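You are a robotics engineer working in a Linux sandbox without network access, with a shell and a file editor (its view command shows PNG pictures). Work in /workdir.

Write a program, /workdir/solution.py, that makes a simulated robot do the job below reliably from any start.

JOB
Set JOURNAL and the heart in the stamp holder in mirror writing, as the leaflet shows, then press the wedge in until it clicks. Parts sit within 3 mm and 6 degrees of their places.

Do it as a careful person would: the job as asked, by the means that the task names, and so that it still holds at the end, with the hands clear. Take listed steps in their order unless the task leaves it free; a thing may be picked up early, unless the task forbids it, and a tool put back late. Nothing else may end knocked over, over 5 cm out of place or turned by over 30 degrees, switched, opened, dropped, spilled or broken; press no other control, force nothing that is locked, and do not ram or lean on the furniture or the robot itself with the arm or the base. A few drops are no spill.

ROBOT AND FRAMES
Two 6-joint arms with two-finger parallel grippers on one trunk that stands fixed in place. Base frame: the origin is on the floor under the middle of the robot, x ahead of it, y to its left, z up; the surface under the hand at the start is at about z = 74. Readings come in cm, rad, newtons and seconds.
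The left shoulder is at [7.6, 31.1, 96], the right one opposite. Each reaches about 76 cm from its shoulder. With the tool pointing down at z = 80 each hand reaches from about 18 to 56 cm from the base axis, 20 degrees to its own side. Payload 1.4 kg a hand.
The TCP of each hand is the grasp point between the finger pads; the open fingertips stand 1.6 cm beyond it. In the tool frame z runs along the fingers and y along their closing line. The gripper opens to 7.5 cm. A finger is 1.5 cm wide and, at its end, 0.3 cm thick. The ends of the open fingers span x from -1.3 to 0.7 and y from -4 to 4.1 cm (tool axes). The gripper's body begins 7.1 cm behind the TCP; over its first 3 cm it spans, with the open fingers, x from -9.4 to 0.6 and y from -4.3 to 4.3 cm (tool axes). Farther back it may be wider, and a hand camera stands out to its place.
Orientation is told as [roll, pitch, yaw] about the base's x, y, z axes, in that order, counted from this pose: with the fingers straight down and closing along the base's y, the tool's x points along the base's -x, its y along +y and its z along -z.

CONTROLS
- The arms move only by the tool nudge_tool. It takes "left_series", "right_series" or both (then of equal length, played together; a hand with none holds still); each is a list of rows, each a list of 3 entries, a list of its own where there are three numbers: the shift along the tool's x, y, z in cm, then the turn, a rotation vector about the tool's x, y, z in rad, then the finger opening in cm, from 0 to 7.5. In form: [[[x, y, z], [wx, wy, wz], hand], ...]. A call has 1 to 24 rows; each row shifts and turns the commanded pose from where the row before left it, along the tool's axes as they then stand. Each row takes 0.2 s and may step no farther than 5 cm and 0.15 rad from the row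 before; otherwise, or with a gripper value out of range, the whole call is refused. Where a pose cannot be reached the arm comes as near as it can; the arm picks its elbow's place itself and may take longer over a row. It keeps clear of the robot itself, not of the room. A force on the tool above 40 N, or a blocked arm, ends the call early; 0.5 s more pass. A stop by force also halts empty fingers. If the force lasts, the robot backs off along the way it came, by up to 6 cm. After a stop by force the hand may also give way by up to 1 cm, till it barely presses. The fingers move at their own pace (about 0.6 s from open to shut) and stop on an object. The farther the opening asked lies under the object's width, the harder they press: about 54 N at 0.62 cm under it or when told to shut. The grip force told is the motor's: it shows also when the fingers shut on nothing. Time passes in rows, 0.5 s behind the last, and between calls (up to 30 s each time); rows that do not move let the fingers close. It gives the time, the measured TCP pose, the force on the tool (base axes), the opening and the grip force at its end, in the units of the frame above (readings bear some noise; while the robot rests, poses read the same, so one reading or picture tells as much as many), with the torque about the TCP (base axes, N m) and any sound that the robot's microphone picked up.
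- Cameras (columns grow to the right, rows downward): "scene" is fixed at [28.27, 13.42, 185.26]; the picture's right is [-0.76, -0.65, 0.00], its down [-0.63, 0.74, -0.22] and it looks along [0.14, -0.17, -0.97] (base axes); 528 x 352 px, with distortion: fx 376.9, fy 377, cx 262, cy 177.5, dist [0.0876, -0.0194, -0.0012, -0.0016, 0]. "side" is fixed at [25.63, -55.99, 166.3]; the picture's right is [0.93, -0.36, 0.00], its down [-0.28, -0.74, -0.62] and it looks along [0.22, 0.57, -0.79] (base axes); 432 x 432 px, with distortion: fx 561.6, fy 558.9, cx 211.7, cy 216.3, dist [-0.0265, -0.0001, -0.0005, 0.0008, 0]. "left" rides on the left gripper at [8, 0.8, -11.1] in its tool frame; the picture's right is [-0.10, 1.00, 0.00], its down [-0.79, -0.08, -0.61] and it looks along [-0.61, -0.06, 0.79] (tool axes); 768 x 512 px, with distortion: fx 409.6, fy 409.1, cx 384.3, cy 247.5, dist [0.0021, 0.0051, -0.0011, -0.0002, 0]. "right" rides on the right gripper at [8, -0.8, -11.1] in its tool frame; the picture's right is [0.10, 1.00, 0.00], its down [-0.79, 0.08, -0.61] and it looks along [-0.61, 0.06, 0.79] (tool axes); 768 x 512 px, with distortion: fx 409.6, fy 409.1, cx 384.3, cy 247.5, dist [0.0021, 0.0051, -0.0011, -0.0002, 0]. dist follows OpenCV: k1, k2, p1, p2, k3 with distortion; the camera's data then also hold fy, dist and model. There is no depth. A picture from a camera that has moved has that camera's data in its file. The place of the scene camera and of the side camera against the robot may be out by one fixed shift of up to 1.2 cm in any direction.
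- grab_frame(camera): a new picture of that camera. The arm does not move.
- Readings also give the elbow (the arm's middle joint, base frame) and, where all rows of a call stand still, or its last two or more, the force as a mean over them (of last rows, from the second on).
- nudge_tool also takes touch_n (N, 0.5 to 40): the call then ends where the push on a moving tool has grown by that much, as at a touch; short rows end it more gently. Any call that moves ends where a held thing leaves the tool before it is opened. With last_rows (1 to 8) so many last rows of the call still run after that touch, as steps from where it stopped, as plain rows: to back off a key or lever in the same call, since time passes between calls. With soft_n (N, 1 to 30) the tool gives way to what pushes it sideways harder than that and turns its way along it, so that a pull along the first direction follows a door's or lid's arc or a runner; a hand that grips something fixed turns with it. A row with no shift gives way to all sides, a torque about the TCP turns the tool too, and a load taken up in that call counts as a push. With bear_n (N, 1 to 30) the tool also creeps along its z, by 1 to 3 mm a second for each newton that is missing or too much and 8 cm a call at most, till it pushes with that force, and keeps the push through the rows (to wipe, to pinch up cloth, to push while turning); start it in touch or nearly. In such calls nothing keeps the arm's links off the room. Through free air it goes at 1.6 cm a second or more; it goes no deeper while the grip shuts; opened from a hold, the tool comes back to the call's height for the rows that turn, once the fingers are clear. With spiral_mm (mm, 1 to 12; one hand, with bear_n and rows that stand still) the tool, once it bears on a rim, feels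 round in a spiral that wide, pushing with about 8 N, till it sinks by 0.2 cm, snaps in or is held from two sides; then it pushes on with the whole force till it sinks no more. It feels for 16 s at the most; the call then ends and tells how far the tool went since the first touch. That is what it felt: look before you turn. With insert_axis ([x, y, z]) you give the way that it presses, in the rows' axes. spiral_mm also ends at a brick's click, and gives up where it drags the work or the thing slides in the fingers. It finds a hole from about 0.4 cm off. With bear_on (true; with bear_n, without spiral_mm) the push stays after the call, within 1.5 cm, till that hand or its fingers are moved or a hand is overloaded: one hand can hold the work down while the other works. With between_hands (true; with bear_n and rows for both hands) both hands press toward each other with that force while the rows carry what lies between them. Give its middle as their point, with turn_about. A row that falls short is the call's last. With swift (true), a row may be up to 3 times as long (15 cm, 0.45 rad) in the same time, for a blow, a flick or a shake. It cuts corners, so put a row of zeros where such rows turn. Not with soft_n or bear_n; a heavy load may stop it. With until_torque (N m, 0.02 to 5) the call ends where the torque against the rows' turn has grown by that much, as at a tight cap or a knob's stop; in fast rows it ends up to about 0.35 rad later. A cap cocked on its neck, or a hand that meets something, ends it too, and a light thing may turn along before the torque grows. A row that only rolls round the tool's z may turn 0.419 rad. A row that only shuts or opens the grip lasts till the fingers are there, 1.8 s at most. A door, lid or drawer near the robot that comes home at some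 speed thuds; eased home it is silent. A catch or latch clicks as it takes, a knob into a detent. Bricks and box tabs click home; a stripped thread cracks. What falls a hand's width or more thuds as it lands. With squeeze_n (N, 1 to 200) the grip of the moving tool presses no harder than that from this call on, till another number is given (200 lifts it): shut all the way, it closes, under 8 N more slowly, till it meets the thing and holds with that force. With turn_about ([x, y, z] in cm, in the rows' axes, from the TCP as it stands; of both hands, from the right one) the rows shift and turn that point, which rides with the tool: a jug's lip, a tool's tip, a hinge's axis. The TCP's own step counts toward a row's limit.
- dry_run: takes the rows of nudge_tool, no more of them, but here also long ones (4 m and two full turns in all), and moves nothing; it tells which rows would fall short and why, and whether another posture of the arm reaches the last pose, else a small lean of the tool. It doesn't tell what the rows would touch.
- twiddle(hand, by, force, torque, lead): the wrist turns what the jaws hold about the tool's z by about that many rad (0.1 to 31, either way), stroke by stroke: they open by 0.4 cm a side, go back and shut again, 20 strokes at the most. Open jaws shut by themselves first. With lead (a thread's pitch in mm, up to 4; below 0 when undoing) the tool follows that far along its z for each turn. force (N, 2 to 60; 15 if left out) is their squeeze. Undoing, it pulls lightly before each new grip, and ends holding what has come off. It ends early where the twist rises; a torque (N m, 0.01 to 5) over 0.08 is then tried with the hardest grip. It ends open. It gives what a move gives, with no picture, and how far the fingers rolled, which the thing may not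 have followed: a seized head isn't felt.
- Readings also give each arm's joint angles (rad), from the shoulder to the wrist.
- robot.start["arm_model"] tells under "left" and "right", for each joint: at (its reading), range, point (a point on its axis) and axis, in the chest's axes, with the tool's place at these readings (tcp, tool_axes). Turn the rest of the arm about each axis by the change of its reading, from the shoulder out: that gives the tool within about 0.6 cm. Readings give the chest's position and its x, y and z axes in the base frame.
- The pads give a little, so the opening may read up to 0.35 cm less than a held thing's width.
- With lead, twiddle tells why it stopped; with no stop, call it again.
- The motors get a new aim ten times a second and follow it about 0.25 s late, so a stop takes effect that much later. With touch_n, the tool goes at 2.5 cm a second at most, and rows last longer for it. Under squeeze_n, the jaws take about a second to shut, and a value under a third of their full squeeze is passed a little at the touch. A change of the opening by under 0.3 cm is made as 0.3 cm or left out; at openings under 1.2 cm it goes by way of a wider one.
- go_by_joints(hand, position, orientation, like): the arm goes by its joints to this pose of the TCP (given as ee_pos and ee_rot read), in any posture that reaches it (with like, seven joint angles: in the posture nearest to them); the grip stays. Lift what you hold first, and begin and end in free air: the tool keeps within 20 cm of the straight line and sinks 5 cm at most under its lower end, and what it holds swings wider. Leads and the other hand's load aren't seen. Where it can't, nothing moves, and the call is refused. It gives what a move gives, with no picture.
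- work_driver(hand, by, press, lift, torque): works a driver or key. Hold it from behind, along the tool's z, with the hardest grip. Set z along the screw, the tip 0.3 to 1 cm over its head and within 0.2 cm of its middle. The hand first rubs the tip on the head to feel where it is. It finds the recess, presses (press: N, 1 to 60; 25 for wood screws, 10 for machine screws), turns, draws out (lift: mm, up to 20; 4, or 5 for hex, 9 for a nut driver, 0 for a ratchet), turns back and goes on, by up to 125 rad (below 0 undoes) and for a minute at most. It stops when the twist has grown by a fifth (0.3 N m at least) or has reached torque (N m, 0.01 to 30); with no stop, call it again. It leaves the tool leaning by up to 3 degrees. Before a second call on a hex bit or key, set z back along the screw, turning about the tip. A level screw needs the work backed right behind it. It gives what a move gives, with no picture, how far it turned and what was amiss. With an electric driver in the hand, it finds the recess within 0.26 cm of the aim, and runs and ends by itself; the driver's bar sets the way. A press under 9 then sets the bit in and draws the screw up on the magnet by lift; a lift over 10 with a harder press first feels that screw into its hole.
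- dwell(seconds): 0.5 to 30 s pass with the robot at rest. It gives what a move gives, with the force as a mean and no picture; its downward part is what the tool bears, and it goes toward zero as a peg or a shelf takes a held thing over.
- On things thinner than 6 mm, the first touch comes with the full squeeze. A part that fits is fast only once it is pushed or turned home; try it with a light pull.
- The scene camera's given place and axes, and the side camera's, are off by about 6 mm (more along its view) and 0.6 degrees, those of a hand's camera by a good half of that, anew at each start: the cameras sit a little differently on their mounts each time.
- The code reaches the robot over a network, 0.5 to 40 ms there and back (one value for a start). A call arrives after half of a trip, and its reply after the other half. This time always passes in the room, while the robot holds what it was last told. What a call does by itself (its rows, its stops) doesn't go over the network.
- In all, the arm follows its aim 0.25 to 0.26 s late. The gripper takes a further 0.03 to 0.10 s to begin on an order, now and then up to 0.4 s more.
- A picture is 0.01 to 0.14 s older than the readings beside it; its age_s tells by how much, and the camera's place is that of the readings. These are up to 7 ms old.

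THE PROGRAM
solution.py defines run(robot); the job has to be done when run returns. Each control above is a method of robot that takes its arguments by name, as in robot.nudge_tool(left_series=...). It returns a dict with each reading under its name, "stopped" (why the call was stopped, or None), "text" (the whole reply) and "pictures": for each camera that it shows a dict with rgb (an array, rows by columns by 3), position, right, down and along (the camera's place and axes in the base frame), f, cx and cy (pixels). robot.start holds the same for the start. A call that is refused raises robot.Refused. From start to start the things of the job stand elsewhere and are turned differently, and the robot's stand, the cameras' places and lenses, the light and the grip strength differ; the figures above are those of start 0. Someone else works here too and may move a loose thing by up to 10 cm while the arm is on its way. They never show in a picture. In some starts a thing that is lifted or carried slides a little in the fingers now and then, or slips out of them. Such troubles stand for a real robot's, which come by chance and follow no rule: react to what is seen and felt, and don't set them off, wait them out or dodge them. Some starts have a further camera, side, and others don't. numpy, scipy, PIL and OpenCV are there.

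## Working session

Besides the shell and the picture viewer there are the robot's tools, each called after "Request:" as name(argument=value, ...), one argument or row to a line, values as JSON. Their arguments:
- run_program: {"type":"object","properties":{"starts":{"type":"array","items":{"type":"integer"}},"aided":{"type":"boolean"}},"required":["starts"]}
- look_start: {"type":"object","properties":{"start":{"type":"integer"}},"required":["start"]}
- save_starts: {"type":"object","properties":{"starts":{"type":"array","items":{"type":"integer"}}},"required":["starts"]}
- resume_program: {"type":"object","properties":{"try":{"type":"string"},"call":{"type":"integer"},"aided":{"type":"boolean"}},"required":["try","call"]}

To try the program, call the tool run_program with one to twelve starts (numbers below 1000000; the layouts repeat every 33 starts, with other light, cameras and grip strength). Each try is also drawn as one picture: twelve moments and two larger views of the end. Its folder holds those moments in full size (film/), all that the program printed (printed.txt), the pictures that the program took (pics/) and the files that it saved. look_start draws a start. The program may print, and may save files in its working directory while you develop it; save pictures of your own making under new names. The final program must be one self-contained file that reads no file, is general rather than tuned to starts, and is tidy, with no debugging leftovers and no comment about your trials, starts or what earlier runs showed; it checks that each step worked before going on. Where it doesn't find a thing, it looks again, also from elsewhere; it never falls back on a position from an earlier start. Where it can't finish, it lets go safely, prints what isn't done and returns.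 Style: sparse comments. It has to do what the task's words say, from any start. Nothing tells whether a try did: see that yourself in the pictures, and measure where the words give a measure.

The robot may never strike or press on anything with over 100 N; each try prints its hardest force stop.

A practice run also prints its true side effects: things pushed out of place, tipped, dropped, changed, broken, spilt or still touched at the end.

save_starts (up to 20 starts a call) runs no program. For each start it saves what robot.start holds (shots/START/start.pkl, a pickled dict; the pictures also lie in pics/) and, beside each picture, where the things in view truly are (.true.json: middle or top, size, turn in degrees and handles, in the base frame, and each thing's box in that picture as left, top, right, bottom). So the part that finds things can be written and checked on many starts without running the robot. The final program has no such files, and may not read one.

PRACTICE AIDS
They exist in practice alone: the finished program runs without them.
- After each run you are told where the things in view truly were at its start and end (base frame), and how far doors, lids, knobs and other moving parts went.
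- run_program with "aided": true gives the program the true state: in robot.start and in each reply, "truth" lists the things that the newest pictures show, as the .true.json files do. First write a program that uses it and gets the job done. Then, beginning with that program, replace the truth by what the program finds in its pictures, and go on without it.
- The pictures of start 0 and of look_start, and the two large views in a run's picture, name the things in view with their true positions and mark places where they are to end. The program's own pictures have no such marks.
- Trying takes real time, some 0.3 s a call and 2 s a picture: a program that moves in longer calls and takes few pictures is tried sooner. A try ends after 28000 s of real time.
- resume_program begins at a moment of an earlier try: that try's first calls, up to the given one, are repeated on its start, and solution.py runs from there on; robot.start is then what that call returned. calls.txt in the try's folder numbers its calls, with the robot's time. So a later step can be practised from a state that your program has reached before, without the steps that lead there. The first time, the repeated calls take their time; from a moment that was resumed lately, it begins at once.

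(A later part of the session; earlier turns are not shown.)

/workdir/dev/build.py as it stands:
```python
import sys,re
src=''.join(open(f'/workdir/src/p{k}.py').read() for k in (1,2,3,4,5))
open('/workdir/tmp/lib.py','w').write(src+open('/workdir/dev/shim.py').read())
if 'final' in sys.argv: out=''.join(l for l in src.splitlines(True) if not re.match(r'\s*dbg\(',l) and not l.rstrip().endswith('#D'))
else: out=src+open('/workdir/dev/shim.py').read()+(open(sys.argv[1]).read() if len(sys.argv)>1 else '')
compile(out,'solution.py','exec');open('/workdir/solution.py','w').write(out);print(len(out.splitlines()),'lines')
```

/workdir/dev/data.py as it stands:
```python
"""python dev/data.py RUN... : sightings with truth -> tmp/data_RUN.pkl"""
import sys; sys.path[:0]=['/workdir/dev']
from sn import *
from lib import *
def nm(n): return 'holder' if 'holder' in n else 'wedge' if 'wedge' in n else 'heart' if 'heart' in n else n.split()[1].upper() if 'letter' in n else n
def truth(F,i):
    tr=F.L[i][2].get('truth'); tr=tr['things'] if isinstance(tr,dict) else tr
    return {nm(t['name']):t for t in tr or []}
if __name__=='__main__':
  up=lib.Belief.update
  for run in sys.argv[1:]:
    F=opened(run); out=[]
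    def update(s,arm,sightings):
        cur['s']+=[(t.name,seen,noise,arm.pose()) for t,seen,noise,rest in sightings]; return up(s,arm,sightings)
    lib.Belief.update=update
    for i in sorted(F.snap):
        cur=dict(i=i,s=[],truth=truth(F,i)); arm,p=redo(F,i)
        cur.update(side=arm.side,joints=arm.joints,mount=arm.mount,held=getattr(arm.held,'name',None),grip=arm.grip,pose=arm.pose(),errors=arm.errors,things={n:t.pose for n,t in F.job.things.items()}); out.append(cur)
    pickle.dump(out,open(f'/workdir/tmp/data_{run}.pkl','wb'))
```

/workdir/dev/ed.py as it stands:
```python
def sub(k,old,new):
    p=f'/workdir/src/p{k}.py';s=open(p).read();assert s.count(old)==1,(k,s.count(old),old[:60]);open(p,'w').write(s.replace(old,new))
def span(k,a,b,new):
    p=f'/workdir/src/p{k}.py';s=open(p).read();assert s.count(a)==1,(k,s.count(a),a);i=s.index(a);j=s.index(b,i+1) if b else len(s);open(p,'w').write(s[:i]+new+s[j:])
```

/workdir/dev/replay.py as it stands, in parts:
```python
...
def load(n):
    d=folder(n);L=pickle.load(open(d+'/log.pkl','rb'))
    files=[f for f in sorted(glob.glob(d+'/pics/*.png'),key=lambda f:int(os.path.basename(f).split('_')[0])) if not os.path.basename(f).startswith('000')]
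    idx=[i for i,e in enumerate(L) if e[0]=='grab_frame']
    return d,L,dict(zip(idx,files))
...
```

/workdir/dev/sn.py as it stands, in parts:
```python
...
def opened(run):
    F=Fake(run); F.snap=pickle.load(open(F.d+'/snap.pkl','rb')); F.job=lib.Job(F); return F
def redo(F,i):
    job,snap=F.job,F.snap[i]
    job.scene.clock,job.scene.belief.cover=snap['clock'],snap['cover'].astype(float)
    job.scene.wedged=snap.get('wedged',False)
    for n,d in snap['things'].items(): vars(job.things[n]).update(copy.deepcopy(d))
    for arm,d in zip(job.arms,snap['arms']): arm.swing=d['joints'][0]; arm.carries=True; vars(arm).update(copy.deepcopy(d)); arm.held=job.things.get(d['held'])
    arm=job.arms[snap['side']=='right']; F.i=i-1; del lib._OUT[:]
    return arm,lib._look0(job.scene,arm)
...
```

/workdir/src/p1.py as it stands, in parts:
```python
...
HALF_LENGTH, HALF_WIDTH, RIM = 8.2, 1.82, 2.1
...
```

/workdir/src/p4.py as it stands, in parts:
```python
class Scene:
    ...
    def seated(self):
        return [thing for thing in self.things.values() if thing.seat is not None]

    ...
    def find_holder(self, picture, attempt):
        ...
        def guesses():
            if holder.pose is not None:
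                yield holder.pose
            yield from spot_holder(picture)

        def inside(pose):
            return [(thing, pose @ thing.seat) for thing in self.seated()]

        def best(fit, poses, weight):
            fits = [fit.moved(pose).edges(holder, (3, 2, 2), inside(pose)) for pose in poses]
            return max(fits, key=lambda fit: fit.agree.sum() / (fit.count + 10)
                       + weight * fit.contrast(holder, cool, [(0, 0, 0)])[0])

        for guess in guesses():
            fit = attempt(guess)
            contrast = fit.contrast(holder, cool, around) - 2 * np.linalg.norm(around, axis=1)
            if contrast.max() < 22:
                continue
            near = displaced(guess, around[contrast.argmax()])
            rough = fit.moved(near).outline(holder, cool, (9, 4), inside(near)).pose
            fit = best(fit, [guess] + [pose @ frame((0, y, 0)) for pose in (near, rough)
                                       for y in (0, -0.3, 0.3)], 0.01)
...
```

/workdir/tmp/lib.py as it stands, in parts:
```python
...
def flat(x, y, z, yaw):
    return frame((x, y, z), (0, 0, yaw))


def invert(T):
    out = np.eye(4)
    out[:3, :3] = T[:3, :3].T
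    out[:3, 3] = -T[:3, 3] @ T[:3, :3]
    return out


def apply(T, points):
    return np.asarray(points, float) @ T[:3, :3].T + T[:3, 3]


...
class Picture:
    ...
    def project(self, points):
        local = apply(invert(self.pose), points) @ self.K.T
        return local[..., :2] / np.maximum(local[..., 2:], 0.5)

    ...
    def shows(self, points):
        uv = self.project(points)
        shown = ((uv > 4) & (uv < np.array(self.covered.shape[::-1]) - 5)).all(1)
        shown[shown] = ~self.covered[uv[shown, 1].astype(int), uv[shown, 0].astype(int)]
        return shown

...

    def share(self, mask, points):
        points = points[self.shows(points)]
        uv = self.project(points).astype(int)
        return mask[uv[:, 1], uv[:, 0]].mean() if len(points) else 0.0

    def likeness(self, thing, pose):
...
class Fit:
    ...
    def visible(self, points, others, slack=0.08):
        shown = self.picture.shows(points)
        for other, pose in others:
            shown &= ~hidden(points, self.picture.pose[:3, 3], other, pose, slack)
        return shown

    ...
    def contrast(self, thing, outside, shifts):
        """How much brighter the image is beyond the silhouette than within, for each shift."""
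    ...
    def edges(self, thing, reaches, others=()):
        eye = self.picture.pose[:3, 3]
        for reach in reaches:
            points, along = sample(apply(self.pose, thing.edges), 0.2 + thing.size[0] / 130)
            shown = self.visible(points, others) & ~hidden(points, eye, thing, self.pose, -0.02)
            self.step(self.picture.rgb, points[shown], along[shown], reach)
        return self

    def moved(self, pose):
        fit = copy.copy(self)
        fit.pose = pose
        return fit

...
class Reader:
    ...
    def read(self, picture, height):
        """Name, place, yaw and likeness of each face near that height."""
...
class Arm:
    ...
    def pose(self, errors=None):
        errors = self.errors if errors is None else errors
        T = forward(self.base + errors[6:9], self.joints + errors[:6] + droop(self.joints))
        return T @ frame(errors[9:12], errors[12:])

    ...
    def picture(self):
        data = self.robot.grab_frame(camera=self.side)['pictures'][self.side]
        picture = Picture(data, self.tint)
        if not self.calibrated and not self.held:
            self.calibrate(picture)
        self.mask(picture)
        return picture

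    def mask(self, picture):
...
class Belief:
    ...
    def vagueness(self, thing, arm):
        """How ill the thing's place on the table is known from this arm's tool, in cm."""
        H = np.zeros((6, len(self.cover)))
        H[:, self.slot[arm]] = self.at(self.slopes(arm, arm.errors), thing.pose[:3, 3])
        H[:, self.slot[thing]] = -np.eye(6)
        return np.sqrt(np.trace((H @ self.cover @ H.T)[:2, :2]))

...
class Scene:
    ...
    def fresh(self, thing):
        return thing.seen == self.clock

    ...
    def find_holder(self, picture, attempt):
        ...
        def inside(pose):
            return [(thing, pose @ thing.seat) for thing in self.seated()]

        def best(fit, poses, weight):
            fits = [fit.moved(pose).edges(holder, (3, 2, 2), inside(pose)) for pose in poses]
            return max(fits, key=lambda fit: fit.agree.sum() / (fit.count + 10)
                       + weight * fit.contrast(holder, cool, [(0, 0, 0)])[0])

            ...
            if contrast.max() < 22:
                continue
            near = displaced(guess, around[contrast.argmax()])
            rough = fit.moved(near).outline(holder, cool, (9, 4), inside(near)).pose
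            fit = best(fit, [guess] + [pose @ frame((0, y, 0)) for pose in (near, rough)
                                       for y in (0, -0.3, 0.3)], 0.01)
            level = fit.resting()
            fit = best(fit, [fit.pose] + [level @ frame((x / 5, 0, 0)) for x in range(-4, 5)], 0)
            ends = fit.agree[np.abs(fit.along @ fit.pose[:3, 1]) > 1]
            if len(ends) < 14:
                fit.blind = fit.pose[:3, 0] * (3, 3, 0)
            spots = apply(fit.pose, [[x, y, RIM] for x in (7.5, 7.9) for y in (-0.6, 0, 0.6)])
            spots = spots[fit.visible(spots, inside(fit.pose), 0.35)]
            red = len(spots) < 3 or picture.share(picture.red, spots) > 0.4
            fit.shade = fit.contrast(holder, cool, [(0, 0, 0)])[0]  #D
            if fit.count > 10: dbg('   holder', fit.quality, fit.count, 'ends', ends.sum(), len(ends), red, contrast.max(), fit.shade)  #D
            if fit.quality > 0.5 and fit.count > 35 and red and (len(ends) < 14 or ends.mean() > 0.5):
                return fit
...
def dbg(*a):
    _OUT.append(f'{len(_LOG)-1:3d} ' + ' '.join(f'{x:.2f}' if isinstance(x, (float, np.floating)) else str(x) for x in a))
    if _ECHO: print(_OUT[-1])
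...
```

View /workdir/tmp/a.png

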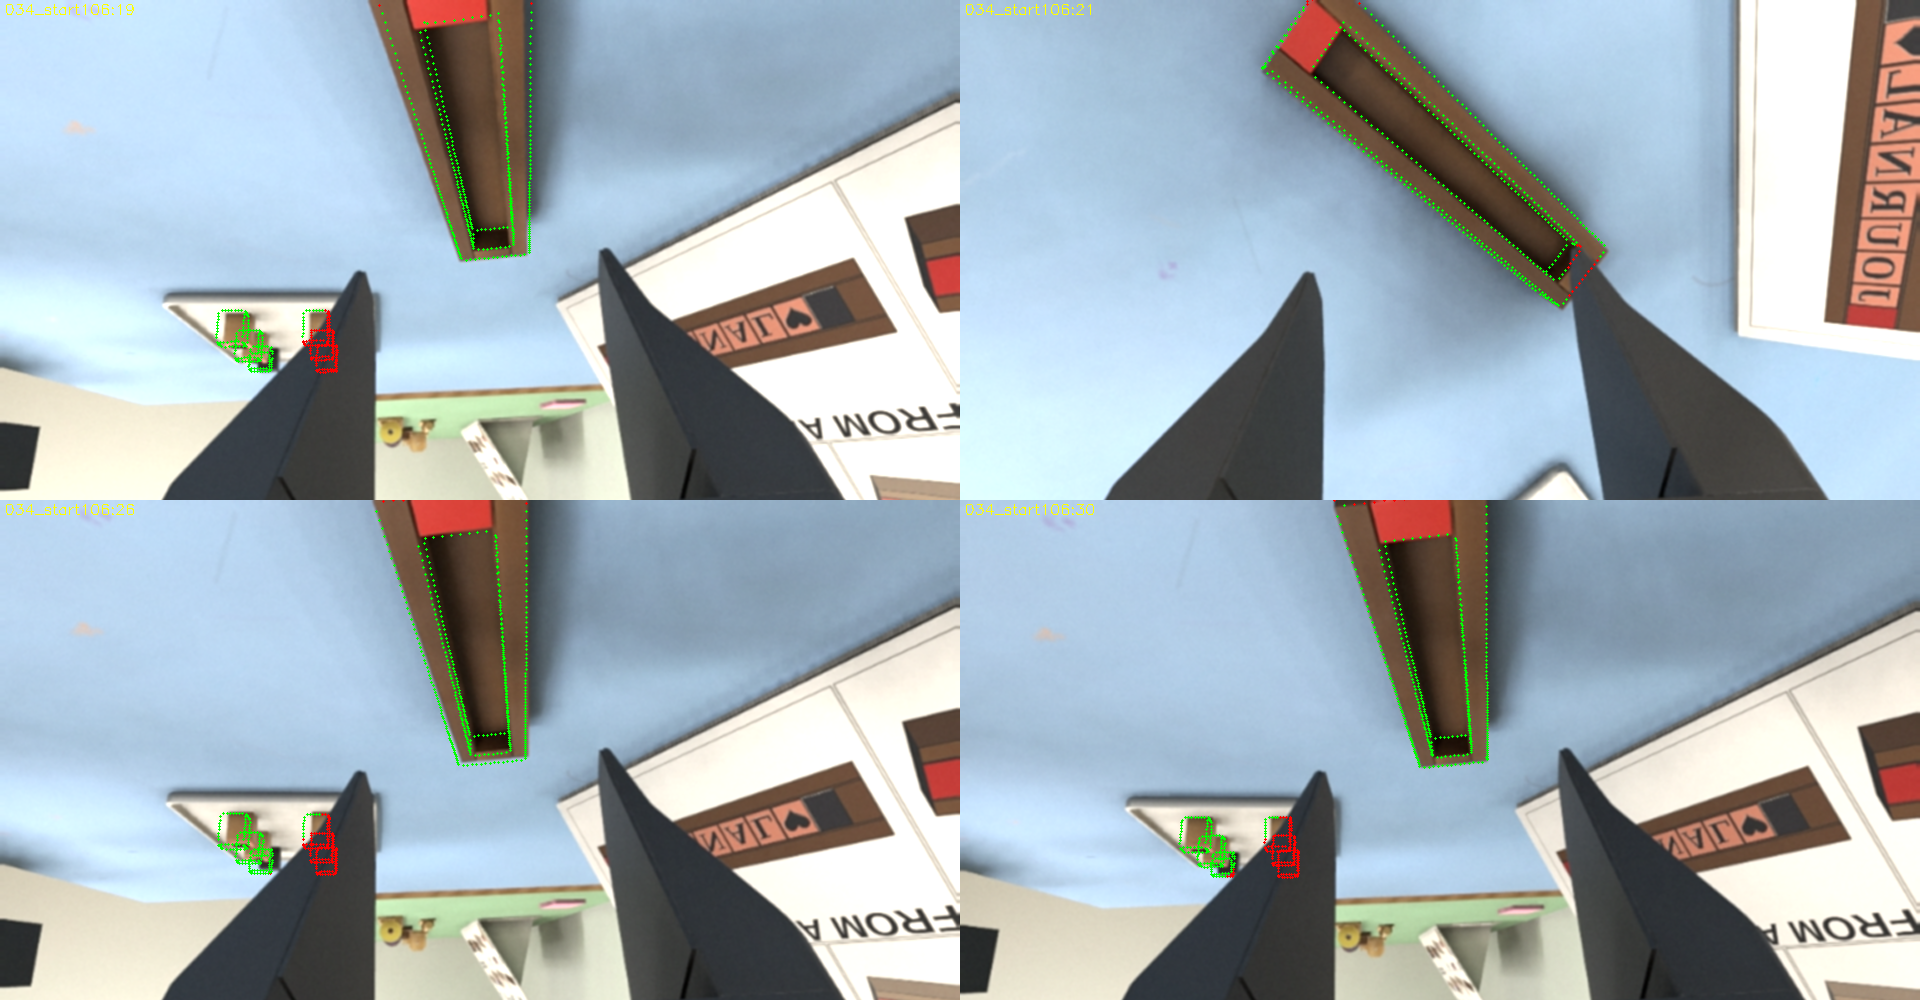

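```bash
cd /workdir; cat > dev/reg.py <<'E'
"""python dev/reg.py TAG RUN... : redo the holder search of each recorded look; python dev/reg.py cmp A B"""
import sys; sys.path[:0]=['/workdir/dev','/workdir/tmp']
from sn import *
if sys.argv[1]=='cmp':
    import glob
    A,B=({k:v for f in glob.glob(f'/workdir/tmp/reg_{t}_*.pkl') for k,v in pickle.load(open(f,'rb')).items()} for t in sys.argv[2:4])
    n=0
    for k in sorted(A):
        if k not in B: continue
        a,b=A[k],B[k]; n+=1
        if (a[0] is None)!=(b[0] is None): print(k,'LOST' if b[0] is None else 'GAINED',a[1],'|',b[1])
        elif a[0] is not None:
            d=(lib.invert(a[0])@b[0])[:3,3]
            if np.abs(d[:2]).max()>.1: print(k,'moved',d.round(2),a[1],'|',b[1])
    print(n,'looks; accepted',sum(v[0] is not None for v in A.values()),sum(v[0] is not None for v in B.values()))
else:
  for r in sys.argv[2:]:
    F=opened(r); L=open(F.d+'/dbg.txt').read().split('\n'); out={}
    F.job.scene.find_blocks=lambda *a:{}; F.job.scene.find_wedge=lambda *a:None
    for i in sorted({int(l[:3]) for l in L if '   holder ' in l}):
        arm,p=redo(F,i); h=F.job.holder
        out[r,i]=(lib.invert(arm.pose())@h.pose if F.job.scene.fresh(h) else None,[' '.join(l.split()[2:8]) for l in lib._OUT if '   holder' in l][-1:])
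    pickle.dump(out,open(f'/workdir/tmp/reg_{sys.argv[1]}_{r}.pkl','wb'))
E
cat > dev/reg.sh <<'E'
# dev/reg.sh TAG GLOB
ls runs | grep -E "$2" | OMP_NUM_THREADS=1 xargs -P 2 -n 1 python dev/reg.py $1
E
time sh dev/reg.sh a '^034'
```

```text
real	1m23.666s
user	2m41.844s
sys	0m1.483s
```

```bash
cd /workdir; sh dev/reg.sh a '^033|^030'; python - <<'E'
import sys; sys.path[:0]=['dev']
from ed import *
sub(4,'''        def best(fit, poses, weight):
            fits = [fit.moved(pose).edges(holder, (3, 2, 2), inside(pose)) for pose in poses]
            return max(fits, key=lambda fit: fit.agree.sum() / (fit.count + 10)
''','''        def at_ends(fit):
            return fit.agree[np.abs(fit.along @ fit.pose[:3, 1]) > 1]

        def best(fit, poses, weight):
            fits = [fit.moved(pose).edges(holder, (3, 2, 2), inside(pose)) for pose in poses]
            return max(fits, key=lambda fit: fit.agree.sum() / (fit.count + 10)
                       + 0.25 * at_ends(fit).sum() / (len(at_ends(fit)) + 10)
''')
sub(4,"ends = fit.agree[np.abs(fit.along @ fit.pose[:3, 1]) > 1]\n            if","ends = at_ends(fit)\n            if")
E
python dev/build.py; sh dev/reg.sh b '^034|^033|^030'; python dev/reg.py cmp a b | cut -c1-200
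```

```text
1728 lines
('030_start74', 42) LOST ['0.80 132 ends 0 0 True'] | ['0.79 138 ends 1 6 False']
('030_start81', 206) moved [-0.1  -0.01 -0.01] ['0.68 113 ends 20 20 True'] | ['0.66 128 ends 26 26 True']
('030_start85', 49) moved [ 0.14 -0.16 -0.11] ['0.81 265 ends 4 9 True'] | ['0.73 270 ends 12 12 True']
('030_start87', 312) moved [0.17 0.   0.03] ['0.78 113 ends 21 34 True'] | ['0.74 115 ends 27 33 True']
('030_start88', 68) GAINED ['0.51 208 ends 11 22 True'] | ['0.82 201 ends 21 22 True']
('030_start91', 46) GAINED ['0.75 105 ends 1 14 True'] | ['0.69 100 ends 12 16 True']
('033_start82', 271) GAINED ['0.78 138 ends 5 22 True'] | ['0.74 237 ends 29 33 True']
('033_start83', 162) moved [-0.63  0.    0.  ] ['0.75 213 ends 11 15 True'] | ['0.75 202 ends 11 11 True']
('033_start83', 186) moved [ 0.47 -0.    0.04] ['0.77 182 ends 0 4 True'] | ['0.73 198 ends 16 17 True']
('033_start84', 121) moved [0.61 0.04 0.14] ['0.67 158 ends 28 39 True'] | ['0.65 171 ends 32 37 True']
('033_start86', 209) moved [0.43 0.01 0.01] ['0.69 225 ends 10 10 True'] | ['0.69 228 ends 17 17 True']
('033_start86', 211) GAINED ['0.69 241 ends 6 23 True'] | ['0.67 219 ends 27 27 True']
('033_start90', 254) GAINED ['0.67 217 ends 11 28 True'] | ['0.67 214 ends 17 24 True']
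('033_start92', 46) LOST ['0.85 130 ends 0 0 True'] | ['0.83 134 ends 2 6 False']
('033_start93', 207) moved [ 0.37 -0.04 -0.  ] ['0.72 218 ends 4 11 True'] | ['0.75 228 ends 17 17 True']
('033_start97', 284) GAINED ['0.71 24 ends 1 1 True'] | ['0.68 66 ends 5 5 True']
('034_start100', 175) moved [0.55 0.01 0.04] ['0.69 199 ends 4 11 True'] | ['0.68 228 ends 16 17 True']
('034_start101', 298) moved [ 0.25 -0.01  0.16] ['0.73 223 ends 15 26 True'] | ['0.77 235 ends 32 33 True']
('034_start103', 189) moved [ 0.49 -0.    0.05] ['0.73 215 ends 3 11 True'] | ['0.70 228 ends 17 17 True']
('034_start104', 220) moved [0.32 0.01 0.02] ['0.67 195 ends 4 10 True'] | ['0.77 177 ends 11 17 True']
('034_start106', 19) GAINED ['0.63 291 ends 1 28 True'] | ['0.56 295 ends 29 29 True']
('034_start106', 26) GAINED ['0.59 312 ends 12 40 False'] | ['0.58 295 ends 28 29 True']
('034_start108', 47) LOST ['0.83 138 ends 0 0 True'] | ['0.80 141 ends 2 6 False']
('034_start84', 128) moved [0.18 0.01 0.06] ['0.68 152 ends 32 42 True'] | ['0.65 156 ends 37 42 True']
('034_start84', 217) GAINED ['0.75 227 ends 7 17 True'] | ['0.73 239 ends 17 23 True']
1590 looks; accepted 1512 1518
```

```bash
cd /workdir; python - <<'E'
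import sys; sys.path[:0]=['dev']
from ed import *
sub(4,"+ 0.25 * at_ends(fit).sum() / (len(at_ends(fit)) + 10)","+ 0.15 * np.sum(2 * at_ends(fit) - 1) / (len(at_ends(fit)) + 10)")
E
python dev/build.py; sh dev/reg.sh c '^034|^033|^030'; python dev/reg.py cmp a c | cut -c1-200
```

```text
1728 lines
('030_start74', 124) moved [ 0.1  -0.11 -0.05] ['0.75 230 ends 27 28 True'] | ['0.75 229 ends 25 25 True']
('030_start85', 49) moved [ 0.14 -0.16 -0.11] ['0.81 265 ends 4 9 True'] | ['0.73 270 ends 12 12 True']
('030_start87', 312) moved [0.17 0.   0.03] ['0.78 113 ends 21 34 True'] | ['0.74 115 ends 27 33 True']
('030_start88', 68) GAINED ['0.51 208 ends 11 22 True'] | ['0.82 201 ends 21 22 True']
('030_start91', 46) GAINED ['0.75 105 ends 1 14 True'] | ['0.69 100 ends 12 16 True']
('030_start91', 179) GAINED ['0.52 237 ends 9 28 True'] | ['0.53 198 ends 4 11 True']
('033_start82', 197) moved [-0.51  0.05  0.24] ['0.74 228 ends 11 17 True'] | ['0.67 225 ends 17 17 True']
('033_start82', 271) GAINED ['0.78 138 ends 5 22 True'] | ['0.74 237 ends 29 33 True']
('033_start83', 162) moved [-0.63  0.    0.  ] ['0.75 213 ends 11 15 True'] | ['0.75 202 ends 11 11 True']
('033_start83', 186) moved [ 0.47 -0.    0.04] ['0.77 182 ends 0 4 True'] | ['0.73 198 ends 16 17 True']
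('033_start84', 115) moved [0.62 0.03 0.13] ['0.73 150 ends 24 36 True'] | ['0.69 170 ends 29 36 True']
('033_start84', 121) moved [0.61 0.04 0.14] ['0.67 158 ends 28 39 True'] | ['0.65 171 ends 32 37 True']
('033_start86', 209) moved [0.43 0.01 0.01] ['0.69 225 ends 10 10 True'] | ['0.69 228 ends 17 17 True']
('033_start86', 211) GAINED ['0.69 241 ends 6 23 True'] | ['0.67 219 ends 27 27 True']
('033_start90', 254) GAINED ['0.67 217 ends 11 28 True'] | ['0.67 214 ends 17 24 True']
('033_start92', 172) moved [ 0.69 -0.01 -0.01] ['0.73 203 ends 11 11 True'] | ['0.70 210 ends 11 11 True']
('033_start93', 207) moved [ 0.37 -0.04 -0.  ] ['0.72 218 ends 4 11 True'] | ['0.75 228 ends 17 17 True']
('033_start97', 284) GAINED ['0.71 24 ends 1 1 True'] | ['0.68 66 ends 5 5 True']
('034_start100', 175) moved [0.55 0.01 0.04] ['0.69 199 ends 4 11 True'] | ['0.68 228 ends 16 17 True']
('034_start101', 298) moved [ 0.25 -0.01  0.16] ['0.73 223 ends 15 26 True'] | ['0.77 235 ends 32 33 True']
('034_start103', 189) moved [ 0.49 -0.    0.05] ['0.73 215 ends 3 11 True'] | ['0.70 228 ends 17 17 True']
('034_start104', 220) moved [0.32 0.01 0.02] ['0.67 195 ends 4 10 True'] | ['0.77 177 ends 11 17 True']
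('034_start106', 19) GAINED ['0.63 291 ends 1 28 True'] | ['0.56 295 ends 29 29 True']
('034_start106', 26) GAINED ['0.59 312 ends 12 40 False'] | ['0.58 295 ends 28 29 True']
('034_start84', 128) moved [0.18 0.01 0.06] ['0.68 152 ends 32 42 True'] | ['0.65 156 ends 37 42 True']
('034_start84', 217) GAINED ['0.75 227 ends 7 17 True'] | ['0.73 239 ends 17 23 True']
1590 looks; accepted 1512 1522
```

```bash
cd /workdir; python dev/sn.py 2 3 033_start84:121:280,10,500,370 034_start84:128 033_start82:197:280,0,500,360 033_start83:162 033_start92:172 034_start103:189 2>&1 | grep look
```

```text
121  look right ho0.7 J@6.90,0.03 w [ 0.01  0.   -0.  ]
128  look right ho0.6 J@6.25,-0.00 O@4.74,0.05 w [-0. -0.  0.]
197  look left ho0.7 J@6.42,0.03 O@4.96,0.02 U@3.30,0.01 R@1.63,0.07 N@-0.03,-0.01 A@-1.83,0.05 w [0.01 0.   0.  ]
162  look left ho0.7  w [-0.    0.01  0.01]
172  look left ho0.7  w [-0.    0.    0.01]
189  look left ho0.7 J@6.43,0.06 O@4.98,0.04 U@3.33,0.02 R@1.67,0.07 N@0.01,0.05 A@-1.79,0.03 w [ 0.01 -0.    0.01]
```

View /workdir/tmp/a.png

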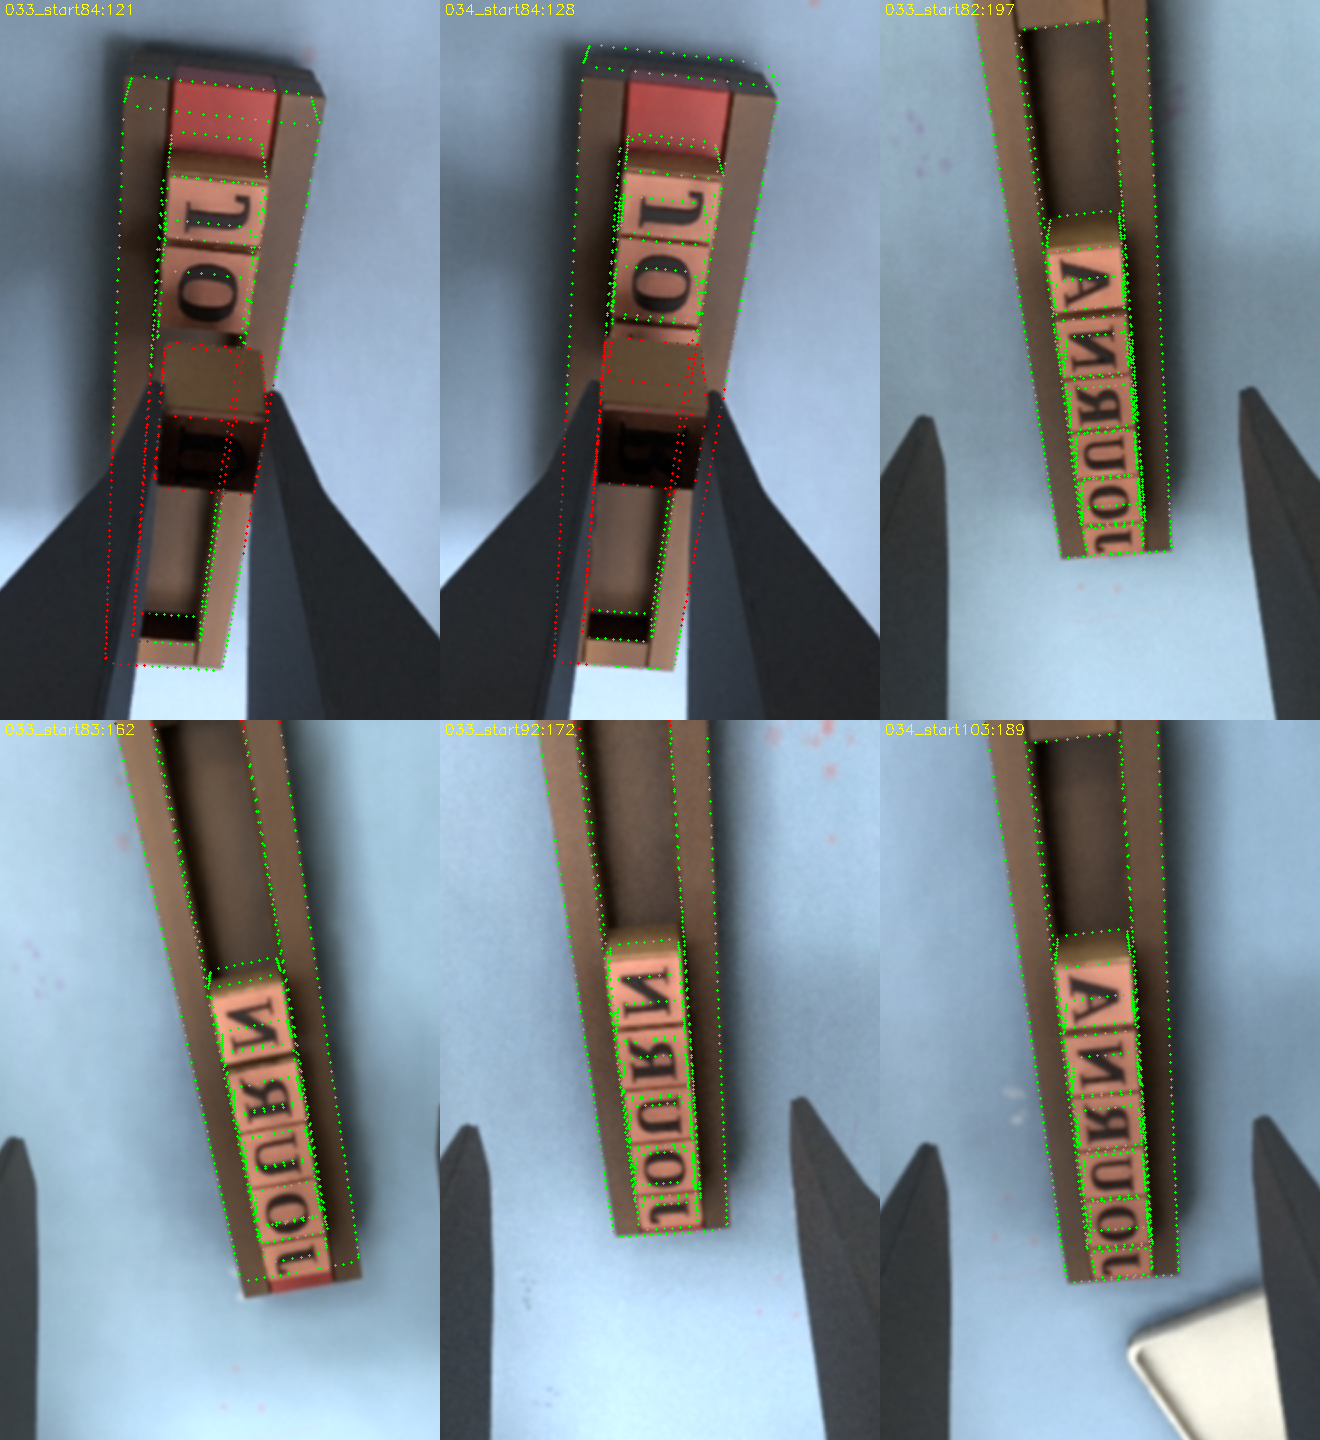

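```bash
cd /workdir; python - <<'E'
import sys; sys.path[:0]=['dev']
from ed import *
span(4,"        def at_ends(fit):","        for guess in guesses():",'''        def ends(fit):
            return fit.agree[np.abs(fit.along @ fit.pose[:3, 1]) > 1]

        def red(fit, places):
            spots = apply(fit.pose, [[x, y, RIM] for x in places for y in (-0.6, 0, 0.6)])
            return picture.pixels(picture.red, spots[fit.visible(spots, inside(fit.pose), 0.35)])

        def best(fit, poses, weight):
            fits = [fit.moved(pose).edges(holder, (3, 2, 2), inside(pose)) for pose in poses]
            return max(fits, key=lambda fit: fit.agree.sum() / (fit.count + 10)
                       + 0.15 * np.sum(2 * ends(fit) - 1) / (len(ends(fit)) + 10)
                       - 0.02 * (red(fit, (8.35, 8.55)).sum() + np.sum(~red(fit, (8.0,))))
                       + weight * fit.contrast(holder, cool, [(0, 0, 0)])[0])

''')
span(4,"            ends = at_ends(fit)","                return fit\n",'''            edge, patch = ends(fit), red(fit, (7.5, 7.9))
            if len(edge) < 14:
                fit.blind = fit.pose[:3, 0] * (3, 3, 0)
            fit.shade = fit.contrast(holder, cool, [(0, 0, 0)])[0]  #D
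            if fit.count > 10: dbg('   holder', fit.quality, fit.count, 'ends', edge.sum(), len(edge), len(patch) < 3 or patch.mean() > 0.4, contrast.max(), fit.shade)  #D
            if (fit.quality > 0.5 and fit.count > 35 and (len(patch) < 3 or patch.mean() > 0.4)
                    and (len(edge) < 14 or edge.mean() > 0.5)):
''')
sub(2,'''    def share(self, mask, points):
        points = points[self.shows(points)]
        uv = self.project(points).astype(int)
        return mask[uv[:, 1], uv[:, 0]].mean() if len(points) else 0.0
''','''    def pixels(self, mask, points):
        uv = self.project(points[self.shows(points)]).round().astype(int)
        return mask[uv[:, 1], uv[:, 0]]

    def share(self, mask, points):
        pixels = self.pixels(mask, points)
        return pixels.sum() / max(1, len(pixels))
''')
E
sed -n '/def find_holder/,/def tray_heading/p' src/p4.py; python dev/build.py; sh dev/reg.sh d '^034|^033|^030'; python dev/reg.py cmp c d | cut -c1-200
```

```text
    def find_holder(self, picture, attempt):
        holder = self.holder
        cool = np.float32(200 * np.clip(0.7 - picture.warmth, 0, 0.5))
        around = np.array([[x, y, 0] for x in np.arange(-15, 16) / 5 for y in np.arange(-15, 16) / 5])

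        def guesses():
            if holder.pose is not None:
                yield holder.pose
            yield from spot_holder(picture)

        def inside(pose):
            return [(thing, pose @ thing.seat) for thing in self.seated()]

        def ends(fit):
            return fit.agree[np.abs(fit.along @ fit.pose[:3, 1]) > 1]

        def red(fit, places):
            spots = apply(fit.pose, [[x, y, RIM] for x in places for y in (-0.6, 0, 0.6)])
            return picture.pixels(picture.red, spots[fit.visible(spots, inside(fit.pose), 0.35)])

        def best(fit, poses, weight):
            fits = [fit.moved(pose).edges(holder, (3, 2, 2), inside(pose)) for pose in poses]
            return max(fits, key=lambda fit: fit.agree.sum() / (fit.count + 10)
                       + 0.15 * np.sum(2 * ends(fit) - 1) / (len(ends(fit)) + 10)
                       - 0.02 * (red(fit, (8.35, 8.55)).sum() + np.sum(~red(fit, (8.0,))))
                       + weight * fit.contrast(holder, cool, [(0, 0, 0)])[0])

        for guess in guesses():
            fit = attempt(guess)
            contrast = fit.contrast(holder, cool, around) - 2 * np.linalg.norm(around, axis=1)
            if contrast.max() < 22:
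                continue
            near = displaced(guess, around[contrast.argmax()])
            rough = fit.moved(near).outline(holder, cool, (9, 4), inside(near)).pose
            fit = best(fit, [guess] + [pose @ frame((0, y, 0)) for pose in (near, rough)
                                       for y in (0, -0.3, 0.3)], 0.01)
            level = fit.resting()
            fit = best(fit, [fit.pose] + [level @ frame((x / 5, 0, 0)) for x in range(-4, 5)], 0)
            edge, patch = ends(fit), red(fit, (7.5, 7.9))
            if len(edge) < 14:
                fit.blind = fit.pose[:3, 0] * (3, 3, 0)
            fit.shade = fit.contrast(holder, cool, [(0, 0, 0)])[0]  #D
            if fit.count > 10: dbg('   holder', fit.quality, fit.count, 'ends', edge.sum(), len(edge), len(patch) < 3 or patch.mean() > 0.4, contrast.max(), fit.shade)  #D
            if (fit.quality > 0.5 and fit.count > 35 and (len(patch) < 3 or patch.mean() > 0.4)
                    and (len(edge) < 14 or edge.mean() > 0.5)):
                return fit
        return None

    def tray_heading(self, place, poses):
1734 lines
('030_start87', 126) moved [0.38 0.04 0.12] ['0.73 162 ends 37 48 True'] | ['0.69 160 ends 32 42 True']
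('030_start87', 163) moved [0.4  0.03 0.11] ['0.73 145 ends 32 42 True'] | ['0.74 144 ends 30 40 True']
('030_start87', 169) moved [0.39 0.03 0.11] ['0.76 146 ends 28 39 True'] | ['0.70 158 ends 29 39 True']
('030_start87', 175) moved [0.36 0.02 0.1 ] ['0.75 151 ends 27 38 True'] | ['0.73 162 ends 26 37 True']
('030_start87', 312) moved [-0.17 -0.   -0.04] ['0.74 115 ends 27 33 True'] | ['0.79 112 ends 21 33 True']
('033_start84', 46) GAINED ['0.80 130 ends 2 6 False'] | ['0.75 122 ends 0 0 True']
('033_start84', 115) moved [-0.18  0.   -0.04] ['0.69 170 ends 29 36 True'] | ['0.71 166 ends 26 36 True']
('033_start92', 101) GAINED ['1.00 24 ends 24 24 True'] | ['0.61 36 ends 15 15 True']
('034_start101', 44) GAINED ['0.55 131 ends 4 6 False'] | ['0.54 125 ends 0 0 True']
('034_start84', 128) moved [-0.18 -0.01 -0.06] ['0.65 156 ends 37 42 True'] | ['0.68 152 ends 32 42 True']
1590 looks; accepted 1522 1525
```

```bash
cd /workdir; cat > dev/reg.py <<'E'
"""python dev/reg.py TAG RUN... : redo each recorded look at the holder, x error against the truth; python dev/reg.py cmp A B"""
import sys; sys.path[:0]=['/workdir/dev','/workdir/tmp']
from sn import *
from data import truth
if sys.argv[1]=='cmp':
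    import glob
    A,B=({k:v for f in glob.glob(f'/workdir/tmp/reg_{t}_*.pkl') for k,v in pickle.load(open(f,'rb')).items()} for t in sys.argv[2:4])
    for k in sorted(A):
        if k not in B: continue
        a,b=A[k],B[k]
        if (a[0] is None)!=(b[0] is None): print(k,'LOST' if b[0] is None else 'GAINED',*a[1:],'|',*b[1:])
        elif a[0] is not None and (abs(a[2])>.3 or abs(b[2])>.3): print(k,*a[1:],'|',*b[1:])
    for D in A,B:
        e=np.array([v[2] for v in D.values() if v[0] is not None]); e=e[np.isfinite(e)]
        print(len(D),'accepted',sum(v[0] is not None for v in D.values()),'err n',len(e),'mean %.3f sd %.3f'%(e.mean(),e.std()),'>.3:',(abs(e)>.3).sum())
else:
  for r in sys.argv[2:]:
    F=opened(r); L=open(F.d+'/dbg.txt').read().split('\n'); out={}
    F.job.scene.find_wedge=lambda *a:None
    for i in sorted({int(l[:3]) for l in L if '   holder ' in l}):
        arm,p=redo(F,i); h=F.job.holder; t=truth(F,i); e=[]; sc=F.job.scene
        if 'holder' in t and sc.fresh(h):
            H=lib.invert(lib.flat(*t['holder']['centre'][:2],74,np.radians(t['holder']['yaw'])))
            e=[s.seat[0,3]-lib.apply(H,t[s.name]['centre'])[0] for s in sc.seated() if sc.fresh(s) and s.name in t and s is not sc.wedge]
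            if not e and arm.held and arm.held.name in t and sc.belief.vagueness(h,arm)<.3:
                v=(lib.invert(h.pose)@arm.pose()@lib.invert(arm.grip))[:3,3]
                if abs(v[1])<1: e=[v[0]-lib.apply(H,t[arm.held.name]['centre'])[0]]
        out[r,i]=(lib.invert(arm.pose())@h.pose if sc.fresh(h) else None,[' '.join(l.split()[2:8]) for l in lib._OUT if '   holder' in l][-1:],round(float(np.median(e)),2) if e else np.nan)
    pickle.dump(out,open(f'/workdir/tmp/reg_{sys.argv[1]}_{r}.pkl','wb'))
E
rm tmp/reg_*; cp src/p4.py tmp/p4_d.py; time sh dev/reg.sh d '^034|^033|^030'; python dev/reg.py cmp d d | cut -c1-80
```

```text
('030_start80', 308) ['0.71 133 ends 14 23 True'] 0.31 | ['0.71 133 ends 14 23 T
('030_start91', 164) ['0.72 134 ends 27 30 True'] -0.45 | ['0.72 134 ends 27 30 
('033_start97', 279) ['0.81 224 ends 28 28 True'] 0.32 | ['0.81 224 ends 28 28 T
('034_start102', 170) ['0.87 135 ends 29 30 True'] -0.33 | ['0.87 135 ends 29 30
1590 accepted 1525 err n 1002 mean -0.013 sd 0.087 >.3: 4
1590 accepted 1525 err n 1002 mean -0.013 sd 0.087 >.3: 4
real	5m35.929s
user	10m40.875s
sys	0m14.802s
```

```bash
cd /workdir; python dev/sn.py 2 3 033_start84:121:280,10,500,370 033_start84:115 030_start87:126 030_start91:164 034_start102:170 033_start97:279 2>&1 | grep -e look -e holder
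```

```text
121    holder 0.63 171 ends 32 37 True 60.34 45.78
121  look right ho0.6 J@6.19,-0.01 w [0.   0.   0.01]
115    holder 0.71 166 ends 26 36 True 59.57 53.25
115  look right ho0.7 J@6.39,0.02 w [0.   0.   0.01]
126    holder 0.70 161 ends 32 42 True 59.35 47.34
126  look right ho0.7 J@6.44,0.01 w [0.   0.   0.01]
164    holder 0.72 134 ends 27 30 True 59.08 54.84
164  look left ho0.7  w [-0.    0.    0.02]
170    holder 0.87 135 ends 29 30 True 64.69 48.69
170  look left ho0.9  w [0.   0.   0.02]
279    holder 0.81 223 ends 28 28 True 42.84 54.21
279  look right ho0.8 T0.7 we0.9 J@6.70,0.10 O@5.25,0.13 w [-0.01 -0.01 -0.02]
```

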